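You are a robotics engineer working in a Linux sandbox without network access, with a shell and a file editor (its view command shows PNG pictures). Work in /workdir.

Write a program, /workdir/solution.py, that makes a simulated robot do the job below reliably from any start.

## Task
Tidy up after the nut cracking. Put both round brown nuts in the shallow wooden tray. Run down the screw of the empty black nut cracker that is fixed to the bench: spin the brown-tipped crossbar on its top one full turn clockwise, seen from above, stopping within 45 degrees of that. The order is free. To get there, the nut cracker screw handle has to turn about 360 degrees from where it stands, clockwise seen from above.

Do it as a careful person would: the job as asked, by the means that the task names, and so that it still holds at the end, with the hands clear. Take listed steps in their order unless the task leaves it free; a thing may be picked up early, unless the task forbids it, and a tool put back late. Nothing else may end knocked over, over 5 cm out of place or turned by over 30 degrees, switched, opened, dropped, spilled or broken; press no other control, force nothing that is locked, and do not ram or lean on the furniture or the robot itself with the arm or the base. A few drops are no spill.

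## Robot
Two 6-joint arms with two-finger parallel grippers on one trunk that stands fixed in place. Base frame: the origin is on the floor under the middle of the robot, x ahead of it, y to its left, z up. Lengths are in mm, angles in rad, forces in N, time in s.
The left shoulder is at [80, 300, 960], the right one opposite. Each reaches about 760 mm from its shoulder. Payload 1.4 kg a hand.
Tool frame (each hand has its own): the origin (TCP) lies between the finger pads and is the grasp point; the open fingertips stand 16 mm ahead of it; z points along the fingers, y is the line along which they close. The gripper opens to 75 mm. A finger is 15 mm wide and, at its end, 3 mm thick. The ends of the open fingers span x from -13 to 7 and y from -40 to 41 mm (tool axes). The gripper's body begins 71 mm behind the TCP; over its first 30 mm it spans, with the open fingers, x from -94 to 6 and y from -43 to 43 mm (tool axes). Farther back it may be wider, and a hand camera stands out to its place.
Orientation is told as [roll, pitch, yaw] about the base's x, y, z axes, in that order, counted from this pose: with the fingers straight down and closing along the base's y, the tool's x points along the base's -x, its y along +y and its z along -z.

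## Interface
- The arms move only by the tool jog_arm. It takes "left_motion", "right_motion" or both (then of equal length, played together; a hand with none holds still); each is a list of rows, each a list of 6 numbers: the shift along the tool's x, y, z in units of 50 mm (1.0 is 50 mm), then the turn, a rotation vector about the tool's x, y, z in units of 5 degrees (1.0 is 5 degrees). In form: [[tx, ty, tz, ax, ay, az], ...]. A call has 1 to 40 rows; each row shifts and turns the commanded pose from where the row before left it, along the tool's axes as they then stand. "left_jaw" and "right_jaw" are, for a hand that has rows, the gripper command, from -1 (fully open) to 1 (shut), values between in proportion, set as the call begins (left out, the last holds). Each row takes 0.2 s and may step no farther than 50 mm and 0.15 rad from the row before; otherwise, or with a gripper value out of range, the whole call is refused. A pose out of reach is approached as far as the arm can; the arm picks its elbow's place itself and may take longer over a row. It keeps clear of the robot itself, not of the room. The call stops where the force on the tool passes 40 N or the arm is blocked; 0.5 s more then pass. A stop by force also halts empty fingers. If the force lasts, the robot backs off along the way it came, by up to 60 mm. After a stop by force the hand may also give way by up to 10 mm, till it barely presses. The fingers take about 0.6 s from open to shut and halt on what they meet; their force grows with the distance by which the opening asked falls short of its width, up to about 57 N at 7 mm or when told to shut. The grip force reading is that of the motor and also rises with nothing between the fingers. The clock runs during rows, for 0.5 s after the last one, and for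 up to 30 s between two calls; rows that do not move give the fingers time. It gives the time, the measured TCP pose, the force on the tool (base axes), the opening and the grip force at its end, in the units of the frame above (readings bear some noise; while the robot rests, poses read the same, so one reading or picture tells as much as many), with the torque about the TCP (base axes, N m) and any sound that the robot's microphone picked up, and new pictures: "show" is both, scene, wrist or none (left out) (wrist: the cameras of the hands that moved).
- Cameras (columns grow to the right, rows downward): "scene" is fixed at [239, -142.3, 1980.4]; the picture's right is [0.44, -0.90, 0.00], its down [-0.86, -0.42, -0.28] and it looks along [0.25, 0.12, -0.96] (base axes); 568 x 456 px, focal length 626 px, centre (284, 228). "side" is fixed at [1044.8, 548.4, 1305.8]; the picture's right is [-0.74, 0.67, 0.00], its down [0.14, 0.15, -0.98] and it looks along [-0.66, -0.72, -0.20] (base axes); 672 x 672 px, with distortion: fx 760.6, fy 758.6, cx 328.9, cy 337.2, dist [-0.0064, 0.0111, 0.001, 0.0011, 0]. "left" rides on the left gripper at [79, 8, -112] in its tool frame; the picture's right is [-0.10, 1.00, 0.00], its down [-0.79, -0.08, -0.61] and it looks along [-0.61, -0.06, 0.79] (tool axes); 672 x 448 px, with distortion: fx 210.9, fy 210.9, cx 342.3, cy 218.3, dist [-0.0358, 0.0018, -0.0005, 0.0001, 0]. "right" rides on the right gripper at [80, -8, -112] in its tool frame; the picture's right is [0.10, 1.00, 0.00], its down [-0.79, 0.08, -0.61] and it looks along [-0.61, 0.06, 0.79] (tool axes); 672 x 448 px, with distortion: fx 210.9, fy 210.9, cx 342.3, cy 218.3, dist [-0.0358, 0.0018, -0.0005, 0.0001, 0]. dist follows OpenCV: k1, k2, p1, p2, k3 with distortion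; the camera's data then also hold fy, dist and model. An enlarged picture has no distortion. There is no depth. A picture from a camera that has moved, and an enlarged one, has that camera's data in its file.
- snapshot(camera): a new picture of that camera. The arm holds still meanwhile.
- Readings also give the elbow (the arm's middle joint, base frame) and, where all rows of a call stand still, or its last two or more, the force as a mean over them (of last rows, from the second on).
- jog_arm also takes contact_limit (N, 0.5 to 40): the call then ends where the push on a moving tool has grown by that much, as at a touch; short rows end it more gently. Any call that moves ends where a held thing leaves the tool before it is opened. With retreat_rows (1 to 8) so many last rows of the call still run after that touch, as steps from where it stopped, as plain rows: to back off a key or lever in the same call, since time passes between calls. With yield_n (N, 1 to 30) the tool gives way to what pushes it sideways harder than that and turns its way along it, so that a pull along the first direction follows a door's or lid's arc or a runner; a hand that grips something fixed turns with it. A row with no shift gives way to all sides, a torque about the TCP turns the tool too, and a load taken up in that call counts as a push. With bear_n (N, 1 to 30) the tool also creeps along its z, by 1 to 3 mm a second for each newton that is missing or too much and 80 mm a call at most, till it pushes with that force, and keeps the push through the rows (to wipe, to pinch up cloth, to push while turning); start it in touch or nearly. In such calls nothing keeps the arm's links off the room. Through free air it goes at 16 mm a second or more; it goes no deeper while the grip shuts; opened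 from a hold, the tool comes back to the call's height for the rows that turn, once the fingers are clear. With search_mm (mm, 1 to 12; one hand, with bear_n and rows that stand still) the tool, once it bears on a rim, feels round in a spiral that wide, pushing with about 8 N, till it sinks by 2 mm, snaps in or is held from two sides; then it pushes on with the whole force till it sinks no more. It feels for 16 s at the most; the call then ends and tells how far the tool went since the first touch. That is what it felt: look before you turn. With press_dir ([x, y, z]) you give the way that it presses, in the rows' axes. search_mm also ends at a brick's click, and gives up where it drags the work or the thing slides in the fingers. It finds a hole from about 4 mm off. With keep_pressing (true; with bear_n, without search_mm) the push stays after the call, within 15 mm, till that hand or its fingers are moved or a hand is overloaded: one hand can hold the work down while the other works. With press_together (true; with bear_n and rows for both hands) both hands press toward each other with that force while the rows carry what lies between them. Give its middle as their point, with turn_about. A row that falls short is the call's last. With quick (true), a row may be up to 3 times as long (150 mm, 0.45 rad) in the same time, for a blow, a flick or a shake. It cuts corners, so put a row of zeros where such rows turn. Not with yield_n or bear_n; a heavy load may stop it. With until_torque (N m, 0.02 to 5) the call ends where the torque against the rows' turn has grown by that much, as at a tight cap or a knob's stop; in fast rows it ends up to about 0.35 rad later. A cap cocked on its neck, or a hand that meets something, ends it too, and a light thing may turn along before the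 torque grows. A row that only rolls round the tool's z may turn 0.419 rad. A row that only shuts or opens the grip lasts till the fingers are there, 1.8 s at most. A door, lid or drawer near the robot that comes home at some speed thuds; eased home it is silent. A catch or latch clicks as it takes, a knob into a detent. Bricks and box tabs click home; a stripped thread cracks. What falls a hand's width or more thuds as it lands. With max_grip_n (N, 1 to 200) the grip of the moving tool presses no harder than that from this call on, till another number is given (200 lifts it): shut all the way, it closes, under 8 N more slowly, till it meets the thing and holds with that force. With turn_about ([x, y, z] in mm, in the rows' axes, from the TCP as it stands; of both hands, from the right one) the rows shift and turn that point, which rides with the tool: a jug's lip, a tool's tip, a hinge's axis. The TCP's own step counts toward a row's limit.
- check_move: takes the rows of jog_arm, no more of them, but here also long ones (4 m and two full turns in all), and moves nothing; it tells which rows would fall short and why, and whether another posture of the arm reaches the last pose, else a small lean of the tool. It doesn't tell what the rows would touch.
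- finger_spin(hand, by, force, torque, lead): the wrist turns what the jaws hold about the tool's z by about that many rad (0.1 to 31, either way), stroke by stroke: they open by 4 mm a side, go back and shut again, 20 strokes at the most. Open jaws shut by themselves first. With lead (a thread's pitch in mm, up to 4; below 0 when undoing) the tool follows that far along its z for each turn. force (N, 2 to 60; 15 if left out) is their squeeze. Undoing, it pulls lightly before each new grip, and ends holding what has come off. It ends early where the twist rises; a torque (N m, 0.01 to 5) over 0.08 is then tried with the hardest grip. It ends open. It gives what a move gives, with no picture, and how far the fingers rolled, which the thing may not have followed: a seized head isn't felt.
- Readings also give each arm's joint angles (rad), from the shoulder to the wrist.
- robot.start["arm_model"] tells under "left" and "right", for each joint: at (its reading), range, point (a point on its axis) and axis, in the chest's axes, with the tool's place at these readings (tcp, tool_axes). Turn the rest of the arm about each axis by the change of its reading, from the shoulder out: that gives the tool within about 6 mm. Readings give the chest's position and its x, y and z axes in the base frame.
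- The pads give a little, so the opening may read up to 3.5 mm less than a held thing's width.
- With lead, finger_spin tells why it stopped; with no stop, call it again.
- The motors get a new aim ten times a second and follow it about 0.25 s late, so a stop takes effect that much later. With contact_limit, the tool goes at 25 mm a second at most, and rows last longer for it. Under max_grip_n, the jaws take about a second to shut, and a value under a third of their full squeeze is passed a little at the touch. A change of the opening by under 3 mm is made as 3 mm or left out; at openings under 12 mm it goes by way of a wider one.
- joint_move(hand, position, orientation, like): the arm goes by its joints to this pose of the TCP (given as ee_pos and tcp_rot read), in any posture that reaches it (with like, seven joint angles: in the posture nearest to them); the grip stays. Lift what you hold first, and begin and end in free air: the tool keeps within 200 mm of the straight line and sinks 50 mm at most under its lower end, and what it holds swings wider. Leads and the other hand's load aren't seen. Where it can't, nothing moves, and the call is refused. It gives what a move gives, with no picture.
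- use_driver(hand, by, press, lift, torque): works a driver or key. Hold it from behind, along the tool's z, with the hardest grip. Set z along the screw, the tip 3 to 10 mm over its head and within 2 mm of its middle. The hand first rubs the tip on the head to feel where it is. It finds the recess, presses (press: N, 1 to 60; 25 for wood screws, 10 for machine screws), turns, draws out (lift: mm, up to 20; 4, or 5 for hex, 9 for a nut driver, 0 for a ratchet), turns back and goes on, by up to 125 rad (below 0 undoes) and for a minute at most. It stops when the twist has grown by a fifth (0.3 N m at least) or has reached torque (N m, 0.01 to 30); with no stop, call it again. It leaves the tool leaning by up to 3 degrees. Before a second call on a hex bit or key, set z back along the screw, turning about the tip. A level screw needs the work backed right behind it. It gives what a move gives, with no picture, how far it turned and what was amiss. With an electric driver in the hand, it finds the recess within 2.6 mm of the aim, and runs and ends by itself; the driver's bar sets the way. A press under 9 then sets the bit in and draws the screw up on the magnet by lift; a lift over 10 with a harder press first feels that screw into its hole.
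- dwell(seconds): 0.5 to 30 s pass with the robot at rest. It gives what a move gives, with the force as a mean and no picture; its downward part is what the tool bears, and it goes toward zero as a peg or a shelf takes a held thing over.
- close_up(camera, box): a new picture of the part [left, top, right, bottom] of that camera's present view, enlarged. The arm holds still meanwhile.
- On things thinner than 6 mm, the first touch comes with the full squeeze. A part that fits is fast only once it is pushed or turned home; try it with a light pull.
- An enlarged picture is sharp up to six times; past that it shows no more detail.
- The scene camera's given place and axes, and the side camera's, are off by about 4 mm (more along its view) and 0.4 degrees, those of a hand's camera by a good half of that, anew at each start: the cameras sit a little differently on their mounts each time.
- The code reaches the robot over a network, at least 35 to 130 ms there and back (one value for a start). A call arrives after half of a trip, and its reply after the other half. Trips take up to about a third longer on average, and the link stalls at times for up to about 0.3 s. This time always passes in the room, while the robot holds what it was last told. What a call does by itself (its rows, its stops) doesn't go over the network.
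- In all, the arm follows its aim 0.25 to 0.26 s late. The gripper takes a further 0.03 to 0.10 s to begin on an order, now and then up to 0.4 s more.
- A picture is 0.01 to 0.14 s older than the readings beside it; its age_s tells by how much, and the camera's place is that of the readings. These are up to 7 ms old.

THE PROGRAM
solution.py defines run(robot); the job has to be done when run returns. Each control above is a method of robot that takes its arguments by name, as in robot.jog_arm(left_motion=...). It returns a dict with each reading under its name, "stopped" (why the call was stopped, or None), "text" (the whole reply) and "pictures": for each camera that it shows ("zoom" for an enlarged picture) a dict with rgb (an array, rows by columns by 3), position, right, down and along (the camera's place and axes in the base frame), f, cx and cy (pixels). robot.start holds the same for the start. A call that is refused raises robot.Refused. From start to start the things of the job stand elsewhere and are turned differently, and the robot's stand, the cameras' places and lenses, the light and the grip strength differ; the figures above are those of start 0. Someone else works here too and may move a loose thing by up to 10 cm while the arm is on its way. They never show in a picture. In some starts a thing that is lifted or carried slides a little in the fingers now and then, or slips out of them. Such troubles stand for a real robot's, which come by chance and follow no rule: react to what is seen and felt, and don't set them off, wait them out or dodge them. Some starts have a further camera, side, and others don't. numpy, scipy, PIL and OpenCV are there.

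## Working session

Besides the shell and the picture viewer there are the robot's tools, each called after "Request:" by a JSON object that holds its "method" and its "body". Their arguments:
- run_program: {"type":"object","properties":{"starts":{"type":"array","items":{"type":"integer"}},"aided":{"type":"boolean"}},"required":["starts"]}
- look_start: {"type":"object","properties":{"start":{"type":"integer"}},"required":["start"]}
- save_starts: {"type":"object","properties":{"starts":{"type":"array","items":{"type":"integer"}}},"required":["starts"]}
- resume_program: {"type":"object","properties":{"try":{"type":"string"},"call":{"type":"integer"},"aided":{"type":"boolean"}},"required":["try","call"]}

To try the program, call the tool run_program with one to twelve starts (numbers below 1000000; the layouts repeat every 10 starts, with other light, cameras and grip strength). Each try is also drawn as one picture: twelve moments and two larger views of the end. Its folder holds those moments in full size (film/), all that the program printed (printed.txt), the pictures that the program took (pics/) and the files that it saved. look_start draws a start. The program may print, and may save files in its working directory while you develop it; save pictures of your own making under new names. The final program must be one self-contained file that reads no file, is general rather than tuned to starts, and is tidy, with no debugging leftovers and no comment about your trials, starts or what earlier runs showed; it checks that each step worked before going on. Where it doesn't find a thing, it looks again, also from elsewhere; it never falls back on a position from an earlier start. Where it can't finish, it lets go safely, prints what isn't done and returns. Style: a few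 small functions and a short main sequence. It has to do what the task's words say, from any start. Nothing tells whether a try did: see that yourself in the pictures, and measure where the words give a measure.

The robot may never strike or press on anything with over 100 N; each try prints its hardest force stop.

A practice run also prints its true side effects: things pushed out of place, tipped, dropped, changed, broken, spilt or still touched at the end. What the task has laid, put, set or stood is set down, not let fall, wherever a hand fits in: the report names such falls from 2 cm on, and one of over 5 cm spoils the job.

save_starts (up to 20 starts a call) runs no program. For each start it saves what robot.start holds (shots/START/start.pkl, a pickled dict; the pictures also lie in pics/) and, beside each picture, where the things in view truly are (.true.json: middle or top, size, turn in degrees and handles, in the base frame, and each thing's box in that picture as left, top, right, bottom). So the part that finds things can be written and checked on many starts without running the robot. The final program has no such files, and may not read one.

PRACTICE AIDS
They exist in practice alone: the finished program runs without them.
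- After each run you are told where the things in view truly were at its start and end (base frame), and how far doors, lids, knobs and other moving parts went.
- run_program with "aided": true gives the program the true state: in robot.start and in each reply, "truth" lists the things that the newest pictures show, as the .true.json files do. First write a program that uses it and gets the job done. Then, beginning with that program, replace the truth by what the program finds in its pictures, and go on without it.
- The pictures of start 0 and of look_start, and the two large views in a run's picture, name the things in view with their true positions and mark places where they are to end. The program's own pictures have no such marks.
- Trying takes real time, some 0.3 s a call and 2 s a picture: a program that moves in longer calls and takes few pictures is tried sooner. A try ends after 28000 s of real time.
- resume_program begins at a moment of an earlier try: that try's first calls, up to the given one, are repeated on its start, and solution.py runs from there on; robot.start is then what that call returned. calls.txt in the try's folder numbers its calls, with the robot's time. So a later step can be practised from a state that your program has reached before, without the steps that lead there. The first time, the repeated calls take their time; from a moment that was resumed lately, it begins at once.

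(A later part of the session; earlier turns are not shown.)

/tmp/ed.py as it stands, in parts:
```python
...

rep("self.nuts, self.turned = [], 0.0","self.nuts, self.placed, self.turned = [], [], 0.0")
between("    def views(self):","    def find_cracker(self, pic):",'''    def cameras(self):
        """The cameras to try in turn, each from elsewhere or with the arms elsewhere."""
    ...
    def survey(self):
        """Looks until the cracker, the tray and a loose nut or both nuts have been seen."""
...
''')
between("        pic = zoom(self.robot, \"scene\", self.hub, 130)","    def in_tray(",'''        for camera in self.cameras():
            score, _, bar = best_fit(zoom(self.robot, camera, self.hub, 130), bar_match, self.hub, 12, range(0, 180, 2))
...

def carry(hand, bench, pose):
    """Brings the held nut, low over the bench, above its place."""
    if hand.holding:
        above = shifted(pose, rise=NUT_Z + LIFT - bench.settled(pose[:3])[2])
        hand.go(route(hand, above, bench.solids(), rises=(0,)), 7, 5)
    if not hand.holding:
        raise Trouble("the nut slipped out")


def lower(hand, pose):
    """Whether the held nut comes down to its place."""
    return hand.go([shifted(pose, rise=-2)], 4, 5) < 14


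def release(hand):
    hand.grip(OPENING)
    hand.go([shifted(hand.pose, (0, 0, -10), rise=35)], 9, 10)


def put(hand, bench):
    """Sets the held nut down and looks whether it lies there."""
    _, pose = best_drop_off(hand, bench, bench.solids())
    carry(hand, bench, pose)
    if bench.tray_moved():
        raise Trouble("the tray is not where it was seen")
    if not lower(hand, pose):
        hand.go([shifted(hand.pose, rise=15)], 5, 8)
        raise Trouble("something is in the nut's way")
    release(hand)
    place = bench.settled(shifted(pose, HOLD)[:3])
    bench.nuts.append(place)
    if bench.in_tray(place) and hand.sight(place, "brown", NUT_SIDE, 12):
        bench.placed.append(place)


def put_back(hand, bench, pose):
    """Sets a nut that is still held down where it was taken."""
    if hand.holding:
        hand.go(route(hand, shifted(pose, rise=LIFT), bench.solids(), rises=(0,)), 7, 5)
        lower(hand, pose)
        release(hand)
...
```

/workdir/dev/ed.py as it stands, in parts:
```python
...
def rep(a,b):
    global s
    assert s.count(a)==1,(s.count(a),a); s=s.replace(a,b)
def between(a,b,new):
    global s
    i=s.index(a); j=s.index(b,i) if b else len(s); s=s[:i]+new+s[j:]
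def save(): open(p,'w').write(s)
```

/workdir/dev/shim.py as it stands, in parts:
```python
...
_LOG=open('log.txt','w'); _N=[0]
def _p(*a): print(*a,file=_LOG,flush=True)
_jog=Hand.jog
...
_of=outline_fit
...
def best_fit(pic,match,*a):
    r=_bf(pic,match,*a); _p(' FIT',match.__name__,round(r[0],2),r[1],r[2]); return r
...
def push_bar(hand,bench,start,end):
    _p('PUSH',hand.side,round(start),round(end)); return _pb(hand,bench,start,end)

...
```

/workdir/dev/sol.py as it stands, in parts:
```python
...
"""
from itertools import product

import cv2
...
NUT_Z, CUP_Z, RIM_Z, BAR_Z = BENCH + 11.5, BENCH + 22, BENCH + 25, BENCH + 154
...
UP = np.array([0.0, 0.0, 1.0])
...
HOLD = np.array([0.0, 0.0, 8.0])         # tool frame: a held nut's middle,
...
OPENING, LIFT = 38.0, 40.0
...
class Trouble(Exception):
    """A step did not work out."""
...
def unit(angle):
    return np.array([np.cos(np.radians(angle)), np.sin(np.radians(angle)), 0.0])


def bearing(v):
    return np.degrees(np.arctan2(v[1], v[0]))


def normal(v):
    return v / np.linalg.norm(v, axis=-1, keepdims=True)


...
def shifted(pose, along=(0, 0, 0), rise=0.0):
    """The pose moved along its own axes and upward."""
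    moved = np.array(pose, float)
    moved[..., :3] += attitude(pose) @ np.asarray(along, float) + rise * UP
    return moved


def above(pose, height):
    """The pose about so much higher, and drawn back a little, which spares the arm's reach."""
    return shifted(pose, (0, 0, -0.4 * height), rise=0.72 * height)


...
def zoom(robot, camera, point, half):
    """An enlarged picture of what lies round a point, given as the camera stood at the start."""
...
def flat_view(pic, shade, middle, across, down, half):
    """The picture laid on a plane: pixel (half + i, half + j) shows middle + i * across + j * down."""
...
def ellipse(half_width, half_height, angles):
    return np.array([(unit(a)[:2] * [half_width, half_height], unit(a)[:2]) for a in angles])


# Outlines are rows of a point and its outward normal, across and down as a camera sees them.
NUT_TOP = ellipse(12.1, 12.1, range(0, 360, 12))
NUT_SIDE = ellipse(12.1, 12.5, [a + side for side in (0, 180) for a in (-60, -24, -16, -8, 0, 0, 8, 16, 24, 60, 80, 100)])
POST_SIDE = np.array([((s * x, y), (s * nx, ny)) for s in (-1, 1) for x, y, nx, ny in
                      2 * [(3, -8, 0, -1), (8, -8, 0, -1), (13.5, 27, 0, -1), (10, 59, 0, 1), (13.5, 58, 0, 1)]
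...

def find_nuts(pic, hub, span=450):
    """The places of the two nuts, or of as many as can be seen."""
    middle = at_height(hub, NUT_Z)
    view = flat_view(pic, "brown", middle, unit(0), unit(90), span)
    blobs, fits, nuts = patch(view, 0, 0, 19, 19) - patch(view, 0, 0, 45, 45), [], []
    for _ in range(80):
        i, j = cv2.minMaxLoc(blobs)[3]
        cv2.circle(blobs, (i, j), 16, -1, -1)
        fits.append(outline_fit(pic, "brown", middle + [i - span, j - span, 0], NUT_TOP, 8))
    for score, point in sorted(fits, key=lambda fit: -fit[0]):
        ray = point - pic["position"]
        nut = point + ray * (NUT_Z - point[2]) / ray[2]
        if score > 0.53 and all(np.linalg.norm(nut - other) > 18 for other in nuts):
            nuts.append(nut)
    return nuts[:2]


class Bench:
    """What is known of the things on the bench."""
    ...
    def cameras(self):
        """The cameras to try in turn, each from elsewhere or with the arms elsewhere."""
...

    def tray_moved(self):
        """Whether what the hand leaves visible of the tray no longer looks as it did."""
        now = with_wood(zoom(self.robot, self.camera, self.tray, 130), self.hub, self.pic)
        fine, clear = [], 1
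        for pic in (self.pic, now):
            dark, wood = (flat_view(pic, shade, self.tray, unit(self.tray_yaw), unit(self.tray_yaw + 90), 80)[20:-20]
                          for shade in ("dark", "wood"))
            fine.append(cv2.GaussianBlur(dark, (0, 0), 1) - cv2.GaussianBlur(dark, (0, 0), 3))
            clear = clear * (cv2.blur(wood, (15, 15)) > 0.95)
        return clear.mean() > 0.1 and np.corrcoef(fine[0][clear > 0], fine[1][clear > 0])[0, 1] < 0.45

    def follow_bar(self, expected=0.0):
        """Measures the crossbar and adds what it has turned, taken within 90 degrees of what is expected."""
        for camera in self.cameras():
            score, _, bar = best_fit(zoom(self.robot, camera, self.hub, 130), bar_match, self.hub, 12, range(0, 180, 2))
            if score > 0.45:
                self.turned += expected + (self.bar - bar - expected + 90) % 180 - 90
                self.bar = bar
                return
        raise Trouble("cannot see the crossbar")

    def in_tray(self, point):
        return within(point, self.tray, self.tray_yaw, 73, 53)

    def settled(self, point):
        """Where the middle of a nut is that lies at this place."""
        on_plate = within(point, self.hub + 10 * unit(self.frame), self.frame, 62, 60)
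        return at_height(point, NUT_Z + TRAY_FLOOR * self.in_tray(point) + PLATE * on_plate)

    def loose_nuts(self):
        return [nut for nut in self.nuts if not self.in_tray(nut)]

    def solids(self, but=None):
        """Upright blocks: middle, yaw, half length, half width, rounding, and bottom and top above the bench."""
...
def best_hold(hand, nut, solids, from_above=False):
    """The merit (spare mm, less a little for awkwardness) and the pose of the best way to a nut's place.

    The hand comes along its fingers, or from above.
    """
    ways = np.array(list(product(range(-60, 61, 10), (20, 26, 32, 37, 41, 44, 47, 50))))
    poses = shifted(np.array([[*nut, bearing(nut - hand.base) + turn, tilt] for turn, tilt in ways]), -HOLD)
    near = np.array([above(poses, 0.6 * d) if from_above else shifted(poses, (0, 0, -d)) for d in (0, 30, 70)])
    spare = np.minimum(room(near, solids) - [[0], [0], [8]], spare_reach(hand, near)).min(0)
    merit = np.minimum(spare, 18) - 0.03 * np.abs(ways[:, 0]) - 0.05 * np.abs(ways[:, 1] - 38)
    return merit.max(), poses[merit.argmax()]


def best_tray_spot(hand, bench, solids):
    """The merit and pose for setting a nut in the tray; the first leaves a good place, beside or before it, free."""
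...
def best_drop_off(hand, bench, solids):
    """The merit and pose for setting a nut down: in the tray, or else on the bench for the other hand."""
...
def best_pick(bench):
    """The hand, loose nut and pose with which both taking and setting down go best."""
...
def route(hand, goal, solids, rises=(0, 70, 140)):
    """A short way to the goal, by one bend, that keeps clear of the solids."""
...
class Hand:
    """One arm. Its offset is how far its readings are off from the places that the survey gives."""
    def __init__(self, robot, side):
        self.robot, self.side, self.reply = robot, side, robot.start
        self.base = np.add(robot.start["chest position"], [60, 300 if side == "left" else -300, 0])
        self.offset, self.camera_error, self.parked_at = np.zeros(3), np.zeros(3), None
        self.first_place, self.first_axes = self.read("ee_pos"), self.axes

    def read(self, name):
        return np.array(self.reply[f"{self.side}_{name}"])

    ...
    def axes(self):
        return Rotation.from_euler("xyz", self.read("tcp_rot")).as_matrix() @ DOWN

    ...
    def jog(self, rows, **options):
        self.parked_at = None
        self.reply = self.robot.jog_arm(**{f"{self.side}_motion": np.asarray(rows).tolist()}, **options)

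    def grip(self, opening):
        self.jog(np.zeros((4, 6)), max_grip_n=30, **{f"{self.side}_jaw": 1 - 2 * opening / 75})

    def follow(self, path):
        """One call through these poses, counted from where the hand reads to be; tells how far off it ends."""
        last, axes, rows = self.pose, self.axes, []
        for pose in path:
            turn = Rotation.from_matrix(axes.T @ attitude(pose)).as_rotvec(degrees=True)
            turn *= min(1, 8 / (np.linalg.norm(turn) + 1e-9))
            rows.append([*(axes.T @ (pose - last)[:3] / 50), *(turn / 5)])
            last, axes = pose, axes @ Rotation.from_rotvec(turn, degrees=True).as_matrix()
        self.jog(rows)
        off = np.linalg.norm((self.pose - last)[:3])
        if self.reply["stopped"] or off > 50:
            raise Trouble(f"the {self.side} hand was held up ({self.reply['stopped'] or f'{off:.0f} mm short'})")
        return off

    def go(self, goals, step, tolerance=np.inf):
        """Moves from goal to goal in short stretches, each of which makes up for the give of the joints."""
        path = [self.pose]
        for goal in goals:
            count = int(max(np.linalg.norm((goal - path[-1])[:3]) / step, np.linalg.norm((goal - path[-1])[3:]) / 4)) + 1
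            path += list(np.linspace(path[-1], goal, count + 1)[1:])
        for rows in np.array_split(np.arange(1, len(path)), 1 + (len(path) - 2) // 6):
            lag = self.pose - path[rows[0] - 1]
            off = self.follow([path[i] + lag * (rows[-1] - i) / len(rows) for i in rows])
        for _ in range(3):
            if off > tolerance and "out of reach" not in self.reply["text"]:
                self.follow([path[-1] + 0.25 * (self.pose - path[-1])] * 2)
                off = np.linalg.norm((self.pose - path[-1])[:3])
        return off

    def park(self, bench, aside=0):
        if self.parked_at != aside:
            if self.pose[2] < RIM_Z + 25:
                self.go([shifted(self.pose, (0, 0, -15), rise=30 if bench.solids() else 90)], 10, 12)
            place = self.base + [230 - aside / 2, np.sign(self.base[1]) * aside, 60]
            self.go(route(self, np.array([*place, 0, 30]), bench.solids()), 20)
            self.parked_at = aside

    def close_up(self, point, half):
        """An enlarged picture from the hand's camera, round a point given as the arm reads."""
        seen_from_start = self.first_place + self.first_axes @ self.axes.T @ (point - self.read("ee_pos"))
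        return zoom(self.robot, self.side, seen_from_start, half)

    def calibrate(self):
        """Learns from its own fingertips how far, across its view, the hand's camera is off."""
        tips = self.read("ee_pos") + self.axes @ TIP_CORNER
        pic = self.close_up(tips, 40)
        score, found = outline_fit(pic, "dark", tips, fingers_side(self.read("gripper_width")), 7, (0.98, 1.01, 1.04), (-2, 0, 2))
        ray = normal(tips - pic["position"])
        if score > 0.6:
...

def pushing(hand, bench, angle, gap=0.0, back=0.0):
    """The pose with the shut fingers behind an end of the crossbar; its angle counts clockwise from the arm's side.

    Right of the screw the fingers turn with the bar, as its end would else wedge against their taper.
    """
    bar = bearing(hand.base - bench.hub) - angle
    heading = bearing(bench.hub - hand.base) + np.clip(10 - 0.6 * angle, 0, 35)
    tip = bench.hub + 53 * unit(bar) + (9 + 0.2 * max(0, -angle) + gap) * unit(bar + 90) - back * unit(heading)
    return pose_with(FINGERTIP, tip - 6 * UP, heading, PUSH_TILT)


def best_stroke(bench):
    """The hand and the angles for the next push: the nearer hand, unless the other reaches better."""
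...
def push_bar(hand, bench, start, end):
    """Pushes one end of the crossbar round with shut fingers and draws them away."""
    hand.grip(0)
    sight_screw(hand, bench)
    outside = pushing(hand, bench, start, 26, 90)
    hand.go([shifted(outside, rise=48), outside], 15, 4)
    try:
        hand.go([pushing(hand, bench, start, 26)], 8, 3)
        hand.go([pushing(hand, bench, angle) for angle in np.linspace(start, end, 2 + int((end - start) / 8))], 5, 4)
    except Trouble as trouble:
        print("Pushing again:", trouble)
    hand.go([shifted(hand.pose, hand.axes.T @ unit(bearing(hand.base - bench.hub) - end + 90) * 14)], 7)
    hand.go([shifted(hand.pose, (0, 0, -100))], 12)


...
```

```bash
cd /workdir/dev; cp sol.py sol_v3.py; cat ed.py; cat build.sh; grep -h corr ../runs/013_*/log.txt | tr '\n' ' '; grep -n "outline_fit\|NUT_SIDE\|NUT_TOP\|POST_SIDE\|\.sight(" *.py | grep -v "^sol_v\|^nut" | cut -c1-110
```

```text
p='/workdir/dev/sol.py'; s=open(p).read()
def rep(a,b):
    global s
    assert s.count(a)==1,(s.count(a),a); s=s.replace(a,b)
def between(a,b,new):
    global s
    i=s.index(a); j=s.index(b,i) if b else len(s); s=s[:i]+new+s[j:]
def save(): open(p,'w').write(s)
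cat /workdir/dev/sol.py /workdir/dev/shim.py > /workdir/solution.py
 corr 0.97 n 10033  corr 0.95 n 2186  corr 0.98 n 7547  corr 0.96 n 15066  corr 0.96 n 4760  corr 0.96 n 4094  corr 0.88 n 3289  corr 0.98 n 8889  corr 0.98 n 5396  corr 0.94 n 9909  corr 0.95 n 11937  corr 0.97 n 7293  corr 0.96 n 2987  corr 0.96 n 9629  corr 0.98 n 14923  corr 0.95 n 3678  corr 0.96 n 4553 shim.py:19:_of=outline_fit
shim.py:20:def outline_fit(pic,shade,guess,outline,span,sizes=(1.0,),rolls=(0,)):
sol.py:199:NUT_TOP = ellipse(12.1, 12.1, range(0, 360, 12))
sol.py:200:NUT_SIDE = ellipse(12.1, 12.5, [a + side for side in (0, 180) for a in (-60, -24, -16, -8, 0, 0, 8,
sol.py:201:POST_SIDE = np.array([((s * x, y), (s * nx, ny)) for s in (-1, 1) for x, y, nx, ny in
sol.py:212:def outline_fit(pic, shade, guess, outline, span, sizes=(1.0,), rolls=(0,)):
sol.py:236:        fits.append(outline_fit(pic, "brown", middle + [i - span, j - span, 0], NUT_TOP, 8))
sol.py:527:        score, found = outline_fit(pic, "dark", tips, fingers_side(self.read("gripper_width")), 7, 
sol.py:536:        score, found = outline_fit(pic, shade, guess, outline, span, np.arange(0.88, 1.14, 0.01), r
sol.py:550:        if not hand.sight(nut, "brown", NUT_SIDE, span):
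sol.py:595:    if bench.in_tray(place) and hand.sight(place, "brown", NUT_SIDE, 12):
sol.py:650:        if hand.sight(bench.hub, "dark", POST_SIDE, 35, range(-6, 7, 3)):
t_bar2.py:25:    res=[outline_fit(p,'brown',c,ell(12.1,12.1,range(0,360,12)),8) for _,c in blobs(p,'brown',1,a
t_out.py:16:                s,c=outline_fit(z,'red',n,o,25,np.arange(.88,1.15,.01)); E.setdefault(k,[]).append
t_out.py:19:            s,c=outline_fit(z,'dark',n,POST,35,np.arange(.88,1.15,.02),range(-6,7,3)); ray=normal(
t_out2.py:17:            s,c=outline_fit(z,k,n,ell(12.1,12.9,range(0,360,12)),25,np.arange(.88,1.15,.01)); E.s
t_out3.py:11:        res=[outline_fit(p,'brown',c,ell(12.1,12.1,range(0,360,12)),8) for _,c in blobs(p,'brown'
t_out3.py:18:            s,c=outline_fit(z,'brown',n,ell(12.1,12.9,range(0,360,12)),25,np.arange(.88,1.15,.01)
t_tips3.py:14:        sc,fd=outline_fit(p,'dark',tip,fingertips(w),7,np.arange(0.9,1.11,0.01),(-2,0,2))
vis.py:102:def outline_fit(pic, shade, guess, outline, span, sizes=(1.0,), rolls=(0,)):
```

```bash
cd /workdir/dev; cat > e1.py <<'E'
import ed
from ed import rep, between, save
rep('''from itertools import product
''','''from collections import namedtuple
from itertools import product
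''')
between('# Outlines are rows of a point','def find_nuts','''# How a thing looks: its shade, its outline (rows of a point and the outward normal, across and down as a
# camera sees them), the least score that counts, half the width of its edge, and how it may be rolled.
Look = namedtuple("Look", "shade outline enough edge rolls", defaults=(1.2, (0,)))
NUT_TOP = Look("brown", ellipse(12.1, 12.1, range(0, 360, 12)), 0.53)
NUT_SIDE = Look("brown", ellipse(12.1, 12.7, np.add.outer([0, 180], [-60, -24, -16, -8, 0, 0, 8, 16, 24, 60, 80, 100]).flat),
                0.56, edge=0.65)
POST_SIDE = Look("dark", mirrored(2 * [(3, -8, 0, -1), (8, -8, 0, -1), (13.5, 27, 0, -1), (10, 59, 0, 1), (13.5, 58, 0, 1)]
                                  + [(10.6, y, 1, 0) for y in range(-5, 22, 5)] + [(15.6, y, 1, 0) for y in range(30, 57, 5)]),
                 0.45, rolls=range(-6, 7, 3))


def fingers_side(opening):
    finger = ([(-0.5, y, -1, 0) for y in range(-16, -3, 2)] + [(3 - y / 2, y, 0.9, 0.45) for y in range(-14, -1, 2)]
              + 3 * [(1.6, 0, 0, 1)])
    return Look("dark", mirrored(np.add(finger, [opening / 2, 0, 0, 0])), 0.6, rolls=(-2, 0, 2))


def outline_fit(pic, look, guess, span, sizes=(1.0,)):
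    """The score and place of the outline's best fit near guess; its size tells how far off it is."""
    ray, half, best = guess - pic["position"], 2 * span + 150, (-np.inf, None)
    for roll in look.rolls:
        across = Rotation.from_rotvec(np.radians(roll) * normal(ray)).apply(normal(np.cross(ray, UP))) / 2
        down = np.cross(normal(ray), across)
        view = cv2.GaussianBlur(flat_view(pic, look.shade, guess, across, down, half), (0, 0), look.edge)
        for size in sizes:
            inner, outer = (np.array([cv2.getRectSubPix(view, (4 * span + 1,) * 2, tuple(half + 2 * (size * p + s * n)))
                                      for p, n in look.outline]) for s in (-look.edge, look.edge))
            _, top, _, (i, j) = cv2.minMaxLoc(np.tanh(6 * (inner - outer) / look.edge).mean(0))
            if top > best[0]:
                best = top, pic["position"] + (ray + (i - 2 * span) * across + (j - 2 * span) * down) / size
    return best


''')
rep('''unit(a)[:2]) for a in angles])

''','''unit(a)[:2]) for a in angles])


def mirrored(half):
    return np.array([((s * x, y), (s * nx, ny)) for s in (-1, 1) for x, y, nx, ny in half])

''')
rep('outline_fit(pic, "brown", middle + [i - span, j - span, 0], NUT_TOP, 8)','outline_fit(pic, NUT_TOP, middle + [i - span, j - span, 0], 8)')
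rep('if score > 0.53 and','if score > NUT_TOP.enough and')
rep('''        self.nuts, self.placed, self.turned = [], [], 0.0
''','''        self.nuts, self.placed, self.doubts = [], [], set()
        self.turned = self.pushed = 0.0
''')
rep('''    def tray_moved(self):''','''    def doubt(self, why):
        """Calls for a new survey, unless one has already been made for this reason."""
        if why not in self.doubts:
            self.doubts.add(why)
            raise Trouble(why)

    def tray_moved(self):''')
between('    def follow_bar(','    def in_tray','''    def follow_bar(self):
        """Measures the crossbar and adds what it has turned, taken within 90 degrees of half the last push."""
        for camera in self.cameras():
            score, _, bar = best_fit(zoom(self.robot, camera, self.hub, 130), bar_match, self.hub, 12, range(0, 180, 2))
            if score > 0.45:
                self.turned += self.pushed / 2 + (self.bar - bar - self.pushed / 2 + 90) % 180 - 90
                self.bar, self.pushed = bar, 0.0
                return
        raise Trouble("cannot see the crossbar")

''')
rep('''    The hand comes along its fingers, or from above.
''','''    The hand comes along its fingers, or from above. Ways that have failed count for less.
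''')
rep('''    return merit.max(), poses[merit.argmax()]


def best_tray_spot''','''    for tried in hand.tried:
        merit -= 3 * (np.abs(poses - tried)[:, :4] < [30, 30, 30, 15]).all(1)
    return merit.max(), poses[merit.argmax()]


def best_tray_spot''')
rep('''        self.offset, self.camera_error, self.parked_at = np.zeros(3), np.zeros(3), None
''','''        self.offset, self.camera_error, self.strain = np.zeros(3), np.zeros(3), np.zeros(5)
        self.parked_at, self.took_at, self.tried = None, None, []
''')
between('        self.jog(rows)\n        off =','    def close_up','''        self.jog(rows)
        off = np.linalg.norm((self.pose - last)[:3])
        self.strain = (self.strain + last - self.pose) * (off > 4 and not self.reply["stopped"])
        if self.reply["stopped"]:
            raise Trouble(f"the {self.side} hand was stopped: {self.reply['stopped']}")
        return off

    def go(self, goals, step, tolerance=np.inf):
        """Moves from goal to goal in short stretches, each of which makes up for the give of the joints."""
        path = [self.pose]
        for goal in goals:
            count = int(max(np.linalg.norm((goal - path[-1])[:3]) / step, np.linalg.norm((goal - path[-1])[3:]) / 4)) + 1
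            path += list(np.linspace(path[-1], goal, count + 1)[1:])
        for rows in np.array_split(np.arange(1, len(path)), 1 + (len(path) - 2) // 6):
            lag = self.pose - path[rows[0] - 1]
            off = self.follow([path[i] + lag * (rows[-1] - i) / len(rows) for i in rows])
            if off > 45 or np.linalg.norm(self.strain[:3]) > 70:
                raise Trouble(f"the {self.side} hand is held up")
        for _ in range(3):
            if off > tolerance and "out of reach" not in self.reply["text"] and np.linalg.norm(self.strain[:3]) < 50:
                self.follow([path[-1] + 0.25 * (self.pose - path[-1])] * 2)
                off = np.linalg.norm((self.pose - path[-1])[:3])
        return off

    def ease(self):
        """Takes back the orders that the hand could not follow, so that it neither presses on nor springs loose."""
        if np.linalg.norm(self.strain[:3]) > 20:
            self.follow(np.linspace(self.pose, self.pose - self.strain, 7)[1:])
            self.strain = np.zeros(5)

    def park(self, bench, aside=0):
        if self.parked_at != aside:
            self.ease()
            if self.pose[2] < RIM_Z + 25:
                self.go([shifted(self.pose, (0, 0, -15), rise=30 if bench.solids() else 90)], 10, 12)
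            place = self.base + [230 - aside / 2, np.sign(self.base[1]) * aside, 60]
            self.go(route(self, np.array([*place, 0, 30]), bench.solids()), 20)
            self.parked_at, self.offset = aside, np.zeros(3)

''')
between('        score, found = outline_fit(pic, "dark", tips','def carry(','''        look, ray = fingers_side(self.read("gripper_width")), normal(tips - pic["position"])
        score, found = outline_fit(pic, look, tips, 7, (0.98, 1.01, 1.04))
        if score > look.enough:
            self.camera_error = self.axes.T @ (found - tips - ray * ((found - tips) @ ray))

    def locate(self, point, look, span):
        """Where the hand's camera finds a thing near this point, or None."""
        shift = self.offset + self.axes @ self.camera_error
        pic = self.close_up(point + shift, span + np.abs(look.outline).max() + 5)
        score, found = outline_fit(pic, look, point + shift, span, np.arange(0.88, 1.14, 0.01))
        return found - shift if score > look.enough else None

    def sight(self, point, look, span, alike=()):
        """Finds the thing, or a like one beside it, and takes the difference as the arm's offset."""
        found = self.locate(point, look, span)
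        if found is not None:
            self.offset = self.offset + min((found - known for known in (point, *alike)), key=np.linalg.norm)
        return found is not None


# ---------------------------------------------------------------- the job

def pick(hand, bench, nut, pose):
    """Closes in on a nut by the hand's camera, grips it and lifts it."""
    hand.tried.append(pose)
    hand.grip(OPENING)
    hand.go(route(hand, shifted(pose, (0, 0, -70)), bench.solids()), 20, 6)
    hand.calibrate()
    if bench.tray_moved():
        bench.doubt("the tray is not where it was seen")
    for span, goal in ((32, shifted(pose, (0, 0, -25))), (12, shifted(pose, rise=4)), (8, shifted(pose, rise=4))):
        if not hand.sight(nut, NUT_SIDE, span, bench.nuts):
            raise Trouble("the nut is not where it was seen")
        if span == 32 and np.linalg.norm(hand.offset[:2]) > 20:
            hand.offset, offset = np.zeros(3), hand.offset
            bench.doubt("the nut may have been moved")
            hand.offset = offset
        if np.linalg.norm((hand.pose - goal)[:3]) > 3:
            hand.go([goal], 5, 3)
    if hand.go([pose], 3, 4.5) > 8:
        raise Trouble("the fingers do not get round the nut")
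    hand.offset[2] += hand.pose[2] - pose[2]
    hand.grip(0)
    if not hand.holding:
        raise Trouble("the nut was not gripped")
    hand.took_at, hand.tried = pose, []
    bench.nuts = [other for other in bench.nuts if other is not nut]
    hand.go([shifted(pose, (0, 0, -LIFT / np.cos(np.radians(pose[4]))))], 6, 8)


''')
between('def carry(','def pushing','''def carry(hand, bench, pose):
    """Brings the held nut, low over the bench, above its place."""
    height = NUT_Z + LIFT - bench.settled(shifted(pose, HOLD)[:3])[2]
    hand.go(route(hand, above(pose, height), bench.solids(), rises=(0,)), 7, 6)


def lower(hand, pose):
    """Whether the held nut comes down to its place."""
    arrived = hand.go([shifted(pose, rise=-2)], 4, 5) < 14
    hand.ease()
    return arrived


def release(hand):
    hand.grip(OPENING)
    hand.go([above(hand.pose, 45)], 9, 10)


def put(hand, bench):
    """Sets the held nut down and looks whether it lies there."""
    _, pose = best_drop_off(hand, bench, bench.solids())
    if hand.holding:
        carry(hand, bench, pose)
    if not hand.holding:
        raise Trouble("the nut slipped out")
    if bench.tray_moved():
        bench.doubt("the tray is not where it was seen")
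    if not lower(hand, pose):
        hand.go([above(pose, LIFT)], 5, 8)
        raise Trouble("something is in the nut's way")
    release(hand)
    place = bench.settled(shifted(pose, HOLD)[:3])
    found = hand.locate(place, NUT_SIDE, 12)
    bench.nuts.append(place)
    bench.doubts.clear()
    if found is not None and bench.in_tray(found):
        bench.placed.append(bench.settled(found))


def let_go(bench):
    """Sets a nut that is still held down where it was taken."""
    for hand in bench.hands:
        if hand.holding:
            hand.ease()
            carry(hand, bench, hand.took_at)
            lower(hand, hand.took_at)
            release(hand)


def tidy_nuts(bench):
    let_go(bench)
    for _ in range(6):
        bench.survey()
        if not bench.loose_nuts():
            return
        hand, nut, pose = best_pick(bench)
        pick(hand, bench, nut, pose)
        put(hand, bench)
    raise Trouble("a nut does not stay in the tray")


''')
rep('hand.sight(bench.hub, "dark", POST_SIDE, 35, range(-6, 7, 3))','hand.sight(bench.hub, POST_SIDE, 35)')
between('    outside = pushing(hand, bench, start, 26, 90)',None,'''    outside, bench.pushed = pushing(hand, bench, start, 26, 90), end - start
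    hand.go([shifted(outside, rise=48), outside], 15, 4)
    try:
        hand.go([pushing(hand, bench, start, 26)], 8, 3)
        hand.go([pushing(hand, bench, angle) for angle in np.linspace(start, end, 2 + int((end - start) / 8))], 5, 4)
    finally:
        hand.ease()
        hand.go([shifted(hand.pose, hand.axes.T @ unit(bearing(hand.base - bench.hub) - end + 90) * 14)], 7)
        hand.go([shifted(hand.pose, (0, 0, -100))], 12)


def turn_screw(bench):
    if bench.hub is None:
        raise Trouble("cannot see the cracker")
    for _ in range(8):
        bench.follow_bar()
        if bench.turned > 342:
            return
        hand, start, end = best_stroke(bench)
        push_bar(hand, bench, start, end)
    raise Trouble(f"it has turned by only {bench.turned:.0f} degrees")


def withdraw(bench):
    for hand in bench.hands:
        hand.park(bench)


def persist(step, bench, what, tries):
    """Does a step, and after trouble takes it up again from how things then stand."""
    for left in reversed(range(tries)):
        try:
            return step(bench)
        except (Trouble, bench.robot.Refused) as trouble:
            print(f"{'Trying again' if left else 'Not done'}: {what} ({trouble}).")


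def run(robot):
    bench = Bench(robot, [Hand(robot, side) for side in ("left", "right")])
    persist(tidy_nuts, bench, "putting both nuts in the tray", 12)
    persist(let_go, bench, "setting a held nut down", 3)
    persist(turn_screw, bench, "running the screw down", 4)
    persist(withdraw, bench, "taking the hands away", 3)
''')
save()
E
python3 e1.py; python3 - <<'E'
s=open('/workdir/dev/shim.py').read()
s=s.replace("def outline_fit(pic,shade,guess,outline,span,sizes=(1.0,),rolls=(0,)):\n    r=_of(pic,shade,guess,outline,span,sizes,rolls)","def outline_fit(pic,look,guess,span,sizes=(1.0,)):\n    r=_of(pic,look,guess,span,sizes); shade,outline=look[:2]")
s+='''_ea=Hand.ease
def _e(self):
    if np.linalg.norm(self.strain[:3])>20: _p('EASE',self.strain)
    return _ea(self)
Hand.ease=_e
_pr=print
def print(*a,**k):
    _pr(*a,**k)
    if 'file' not in k: _pr('PRINT',*a,file=_LOG,flush=True)
'''
s=s.replace("def _p(*a): print(","import builtins as _b\ndef _p(*a): _b.print(").replace("_pr=print\n","_pr=_b.print\n")
open('/workdir/dev/shim.py','w').write(s)
E
python3 -c "import sol; print(sol.NUT_SIDE.outline.shape, sol.POST_SIDE.outline.shape, sol.fingers_side(38).outline.shape)
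import sol_v3,numpy as np; print(np.allclose(sol_v3.POST_SIDE,sol.POST_SIDE.outline),np.allclose(sol_v3.fingers_side(38),sol.fingers_side(38).outline))"
```

```text
(24, 2, 2) (44, 2, 2) (34, 2, 2)
True True
```

```bash
cd /workdir/dev; cat > e2.py <<'E'
from ed import rep, between, save
between('    def locate(self','# ---------------------------------------------------------------- the job','''    def sight(self, point, look, span, alike=()):
        """How far from its known place the hand's camera finds a thing, or a like one beside it; None if unseen."""
        shift = self.offset + self.axes @ self.camera_error
        pic = self.close_up(point + shift, span + np.abs(look.outline).max() + 5)
        score, found = outline_fit(pic, look, point + shift, span, np.arange(0.88, 1.14, 0.01))
        if score > look.enough:
            return min((found - shift - known for known in (point, *alike)), key=np.linalg.norm)
        return None


''')
between('        if not hand.sight(nut, NUT_SIDE','        if np.linalg.norm((hand.pose - goal)[:3]) > 3','''        miss = hand.sight(nut, NUT_SIDE, span, bench.nuts)
        if miss is None:
            raise Trouble("the nut is not where it was seen")
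        if np.linalg.norm(miss[:2]) > 20:
            bench.doubt("the nut may have been moved")
        hand.offset += miss
''')
rep('''    found = hand.locate(place, NUT_SIDE, 12)
''','''    miss = hand.sight(place, NUT_SIDE, 12)
''')
rep('''    if found is not None and bench.in_tray(found):
        bench.placed.append(bench.settled(found))
''','''    if miss is not None and bench.in_tray(place + miss):
        bench.placed.append(bench.settled(place + miss))
''')
rep('''        if hand.sight(bench.hub, POST_SIDE, 35):
            return
''','''        miss = hand.sight(bench.hub, POST_SIDE, 35)
        if miss is not None:
            hand.offset += miss
            return
''')
save()
E
python3 e2.py; sed -i 's/_wrap(Hand,.sight.,lambda h,r:(r,h.offset))/_wrap(Hand,"sight",lambda h,r:(r is not None,h.offset+(r if r is not None else 0)))/' shim.py; sh build.sh; python3 -m pyflakes sol.py; python3 -c "import sys; sys.path.insert(0,'/workdir'); import os; os.chdir('/tmp'); import solution"; timeout 500 python3 layouts.py "8,9" 1
```

```text
layout 8 off (0, 0, 0) yaw -58.0
     l [ 469. -170.  897.  -49.   44.] 17.7 room 22 reach 27 -> [642.  32. 901. -35.  47.] 13.9 room 15 reach 19 [30.  0.]
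     l [483. -33. 898. -38.  37.] 17.9 room 40 reach 78 -> [619.  70. 902. -43.  41.] 16.5 room 18 reach 24 [-15.   0.]
layout 9 off (0, 0, 0) yaw -86.0
     r [ 455. -137.  897.    2.   44.] 17.1 room 18 reach 186 -> [563.  -3. 902.  31.  37.] 15.8 room 19 reach 34 [15. 12.]
     l [497. -98. 898. -62.  37.] 6.8 room 7 reach 22 -> [551.  49. 902. -78.  41.] 13.0 room 16 reach 33 [-30.   0.]
python3.13: No module named pyflakes
```

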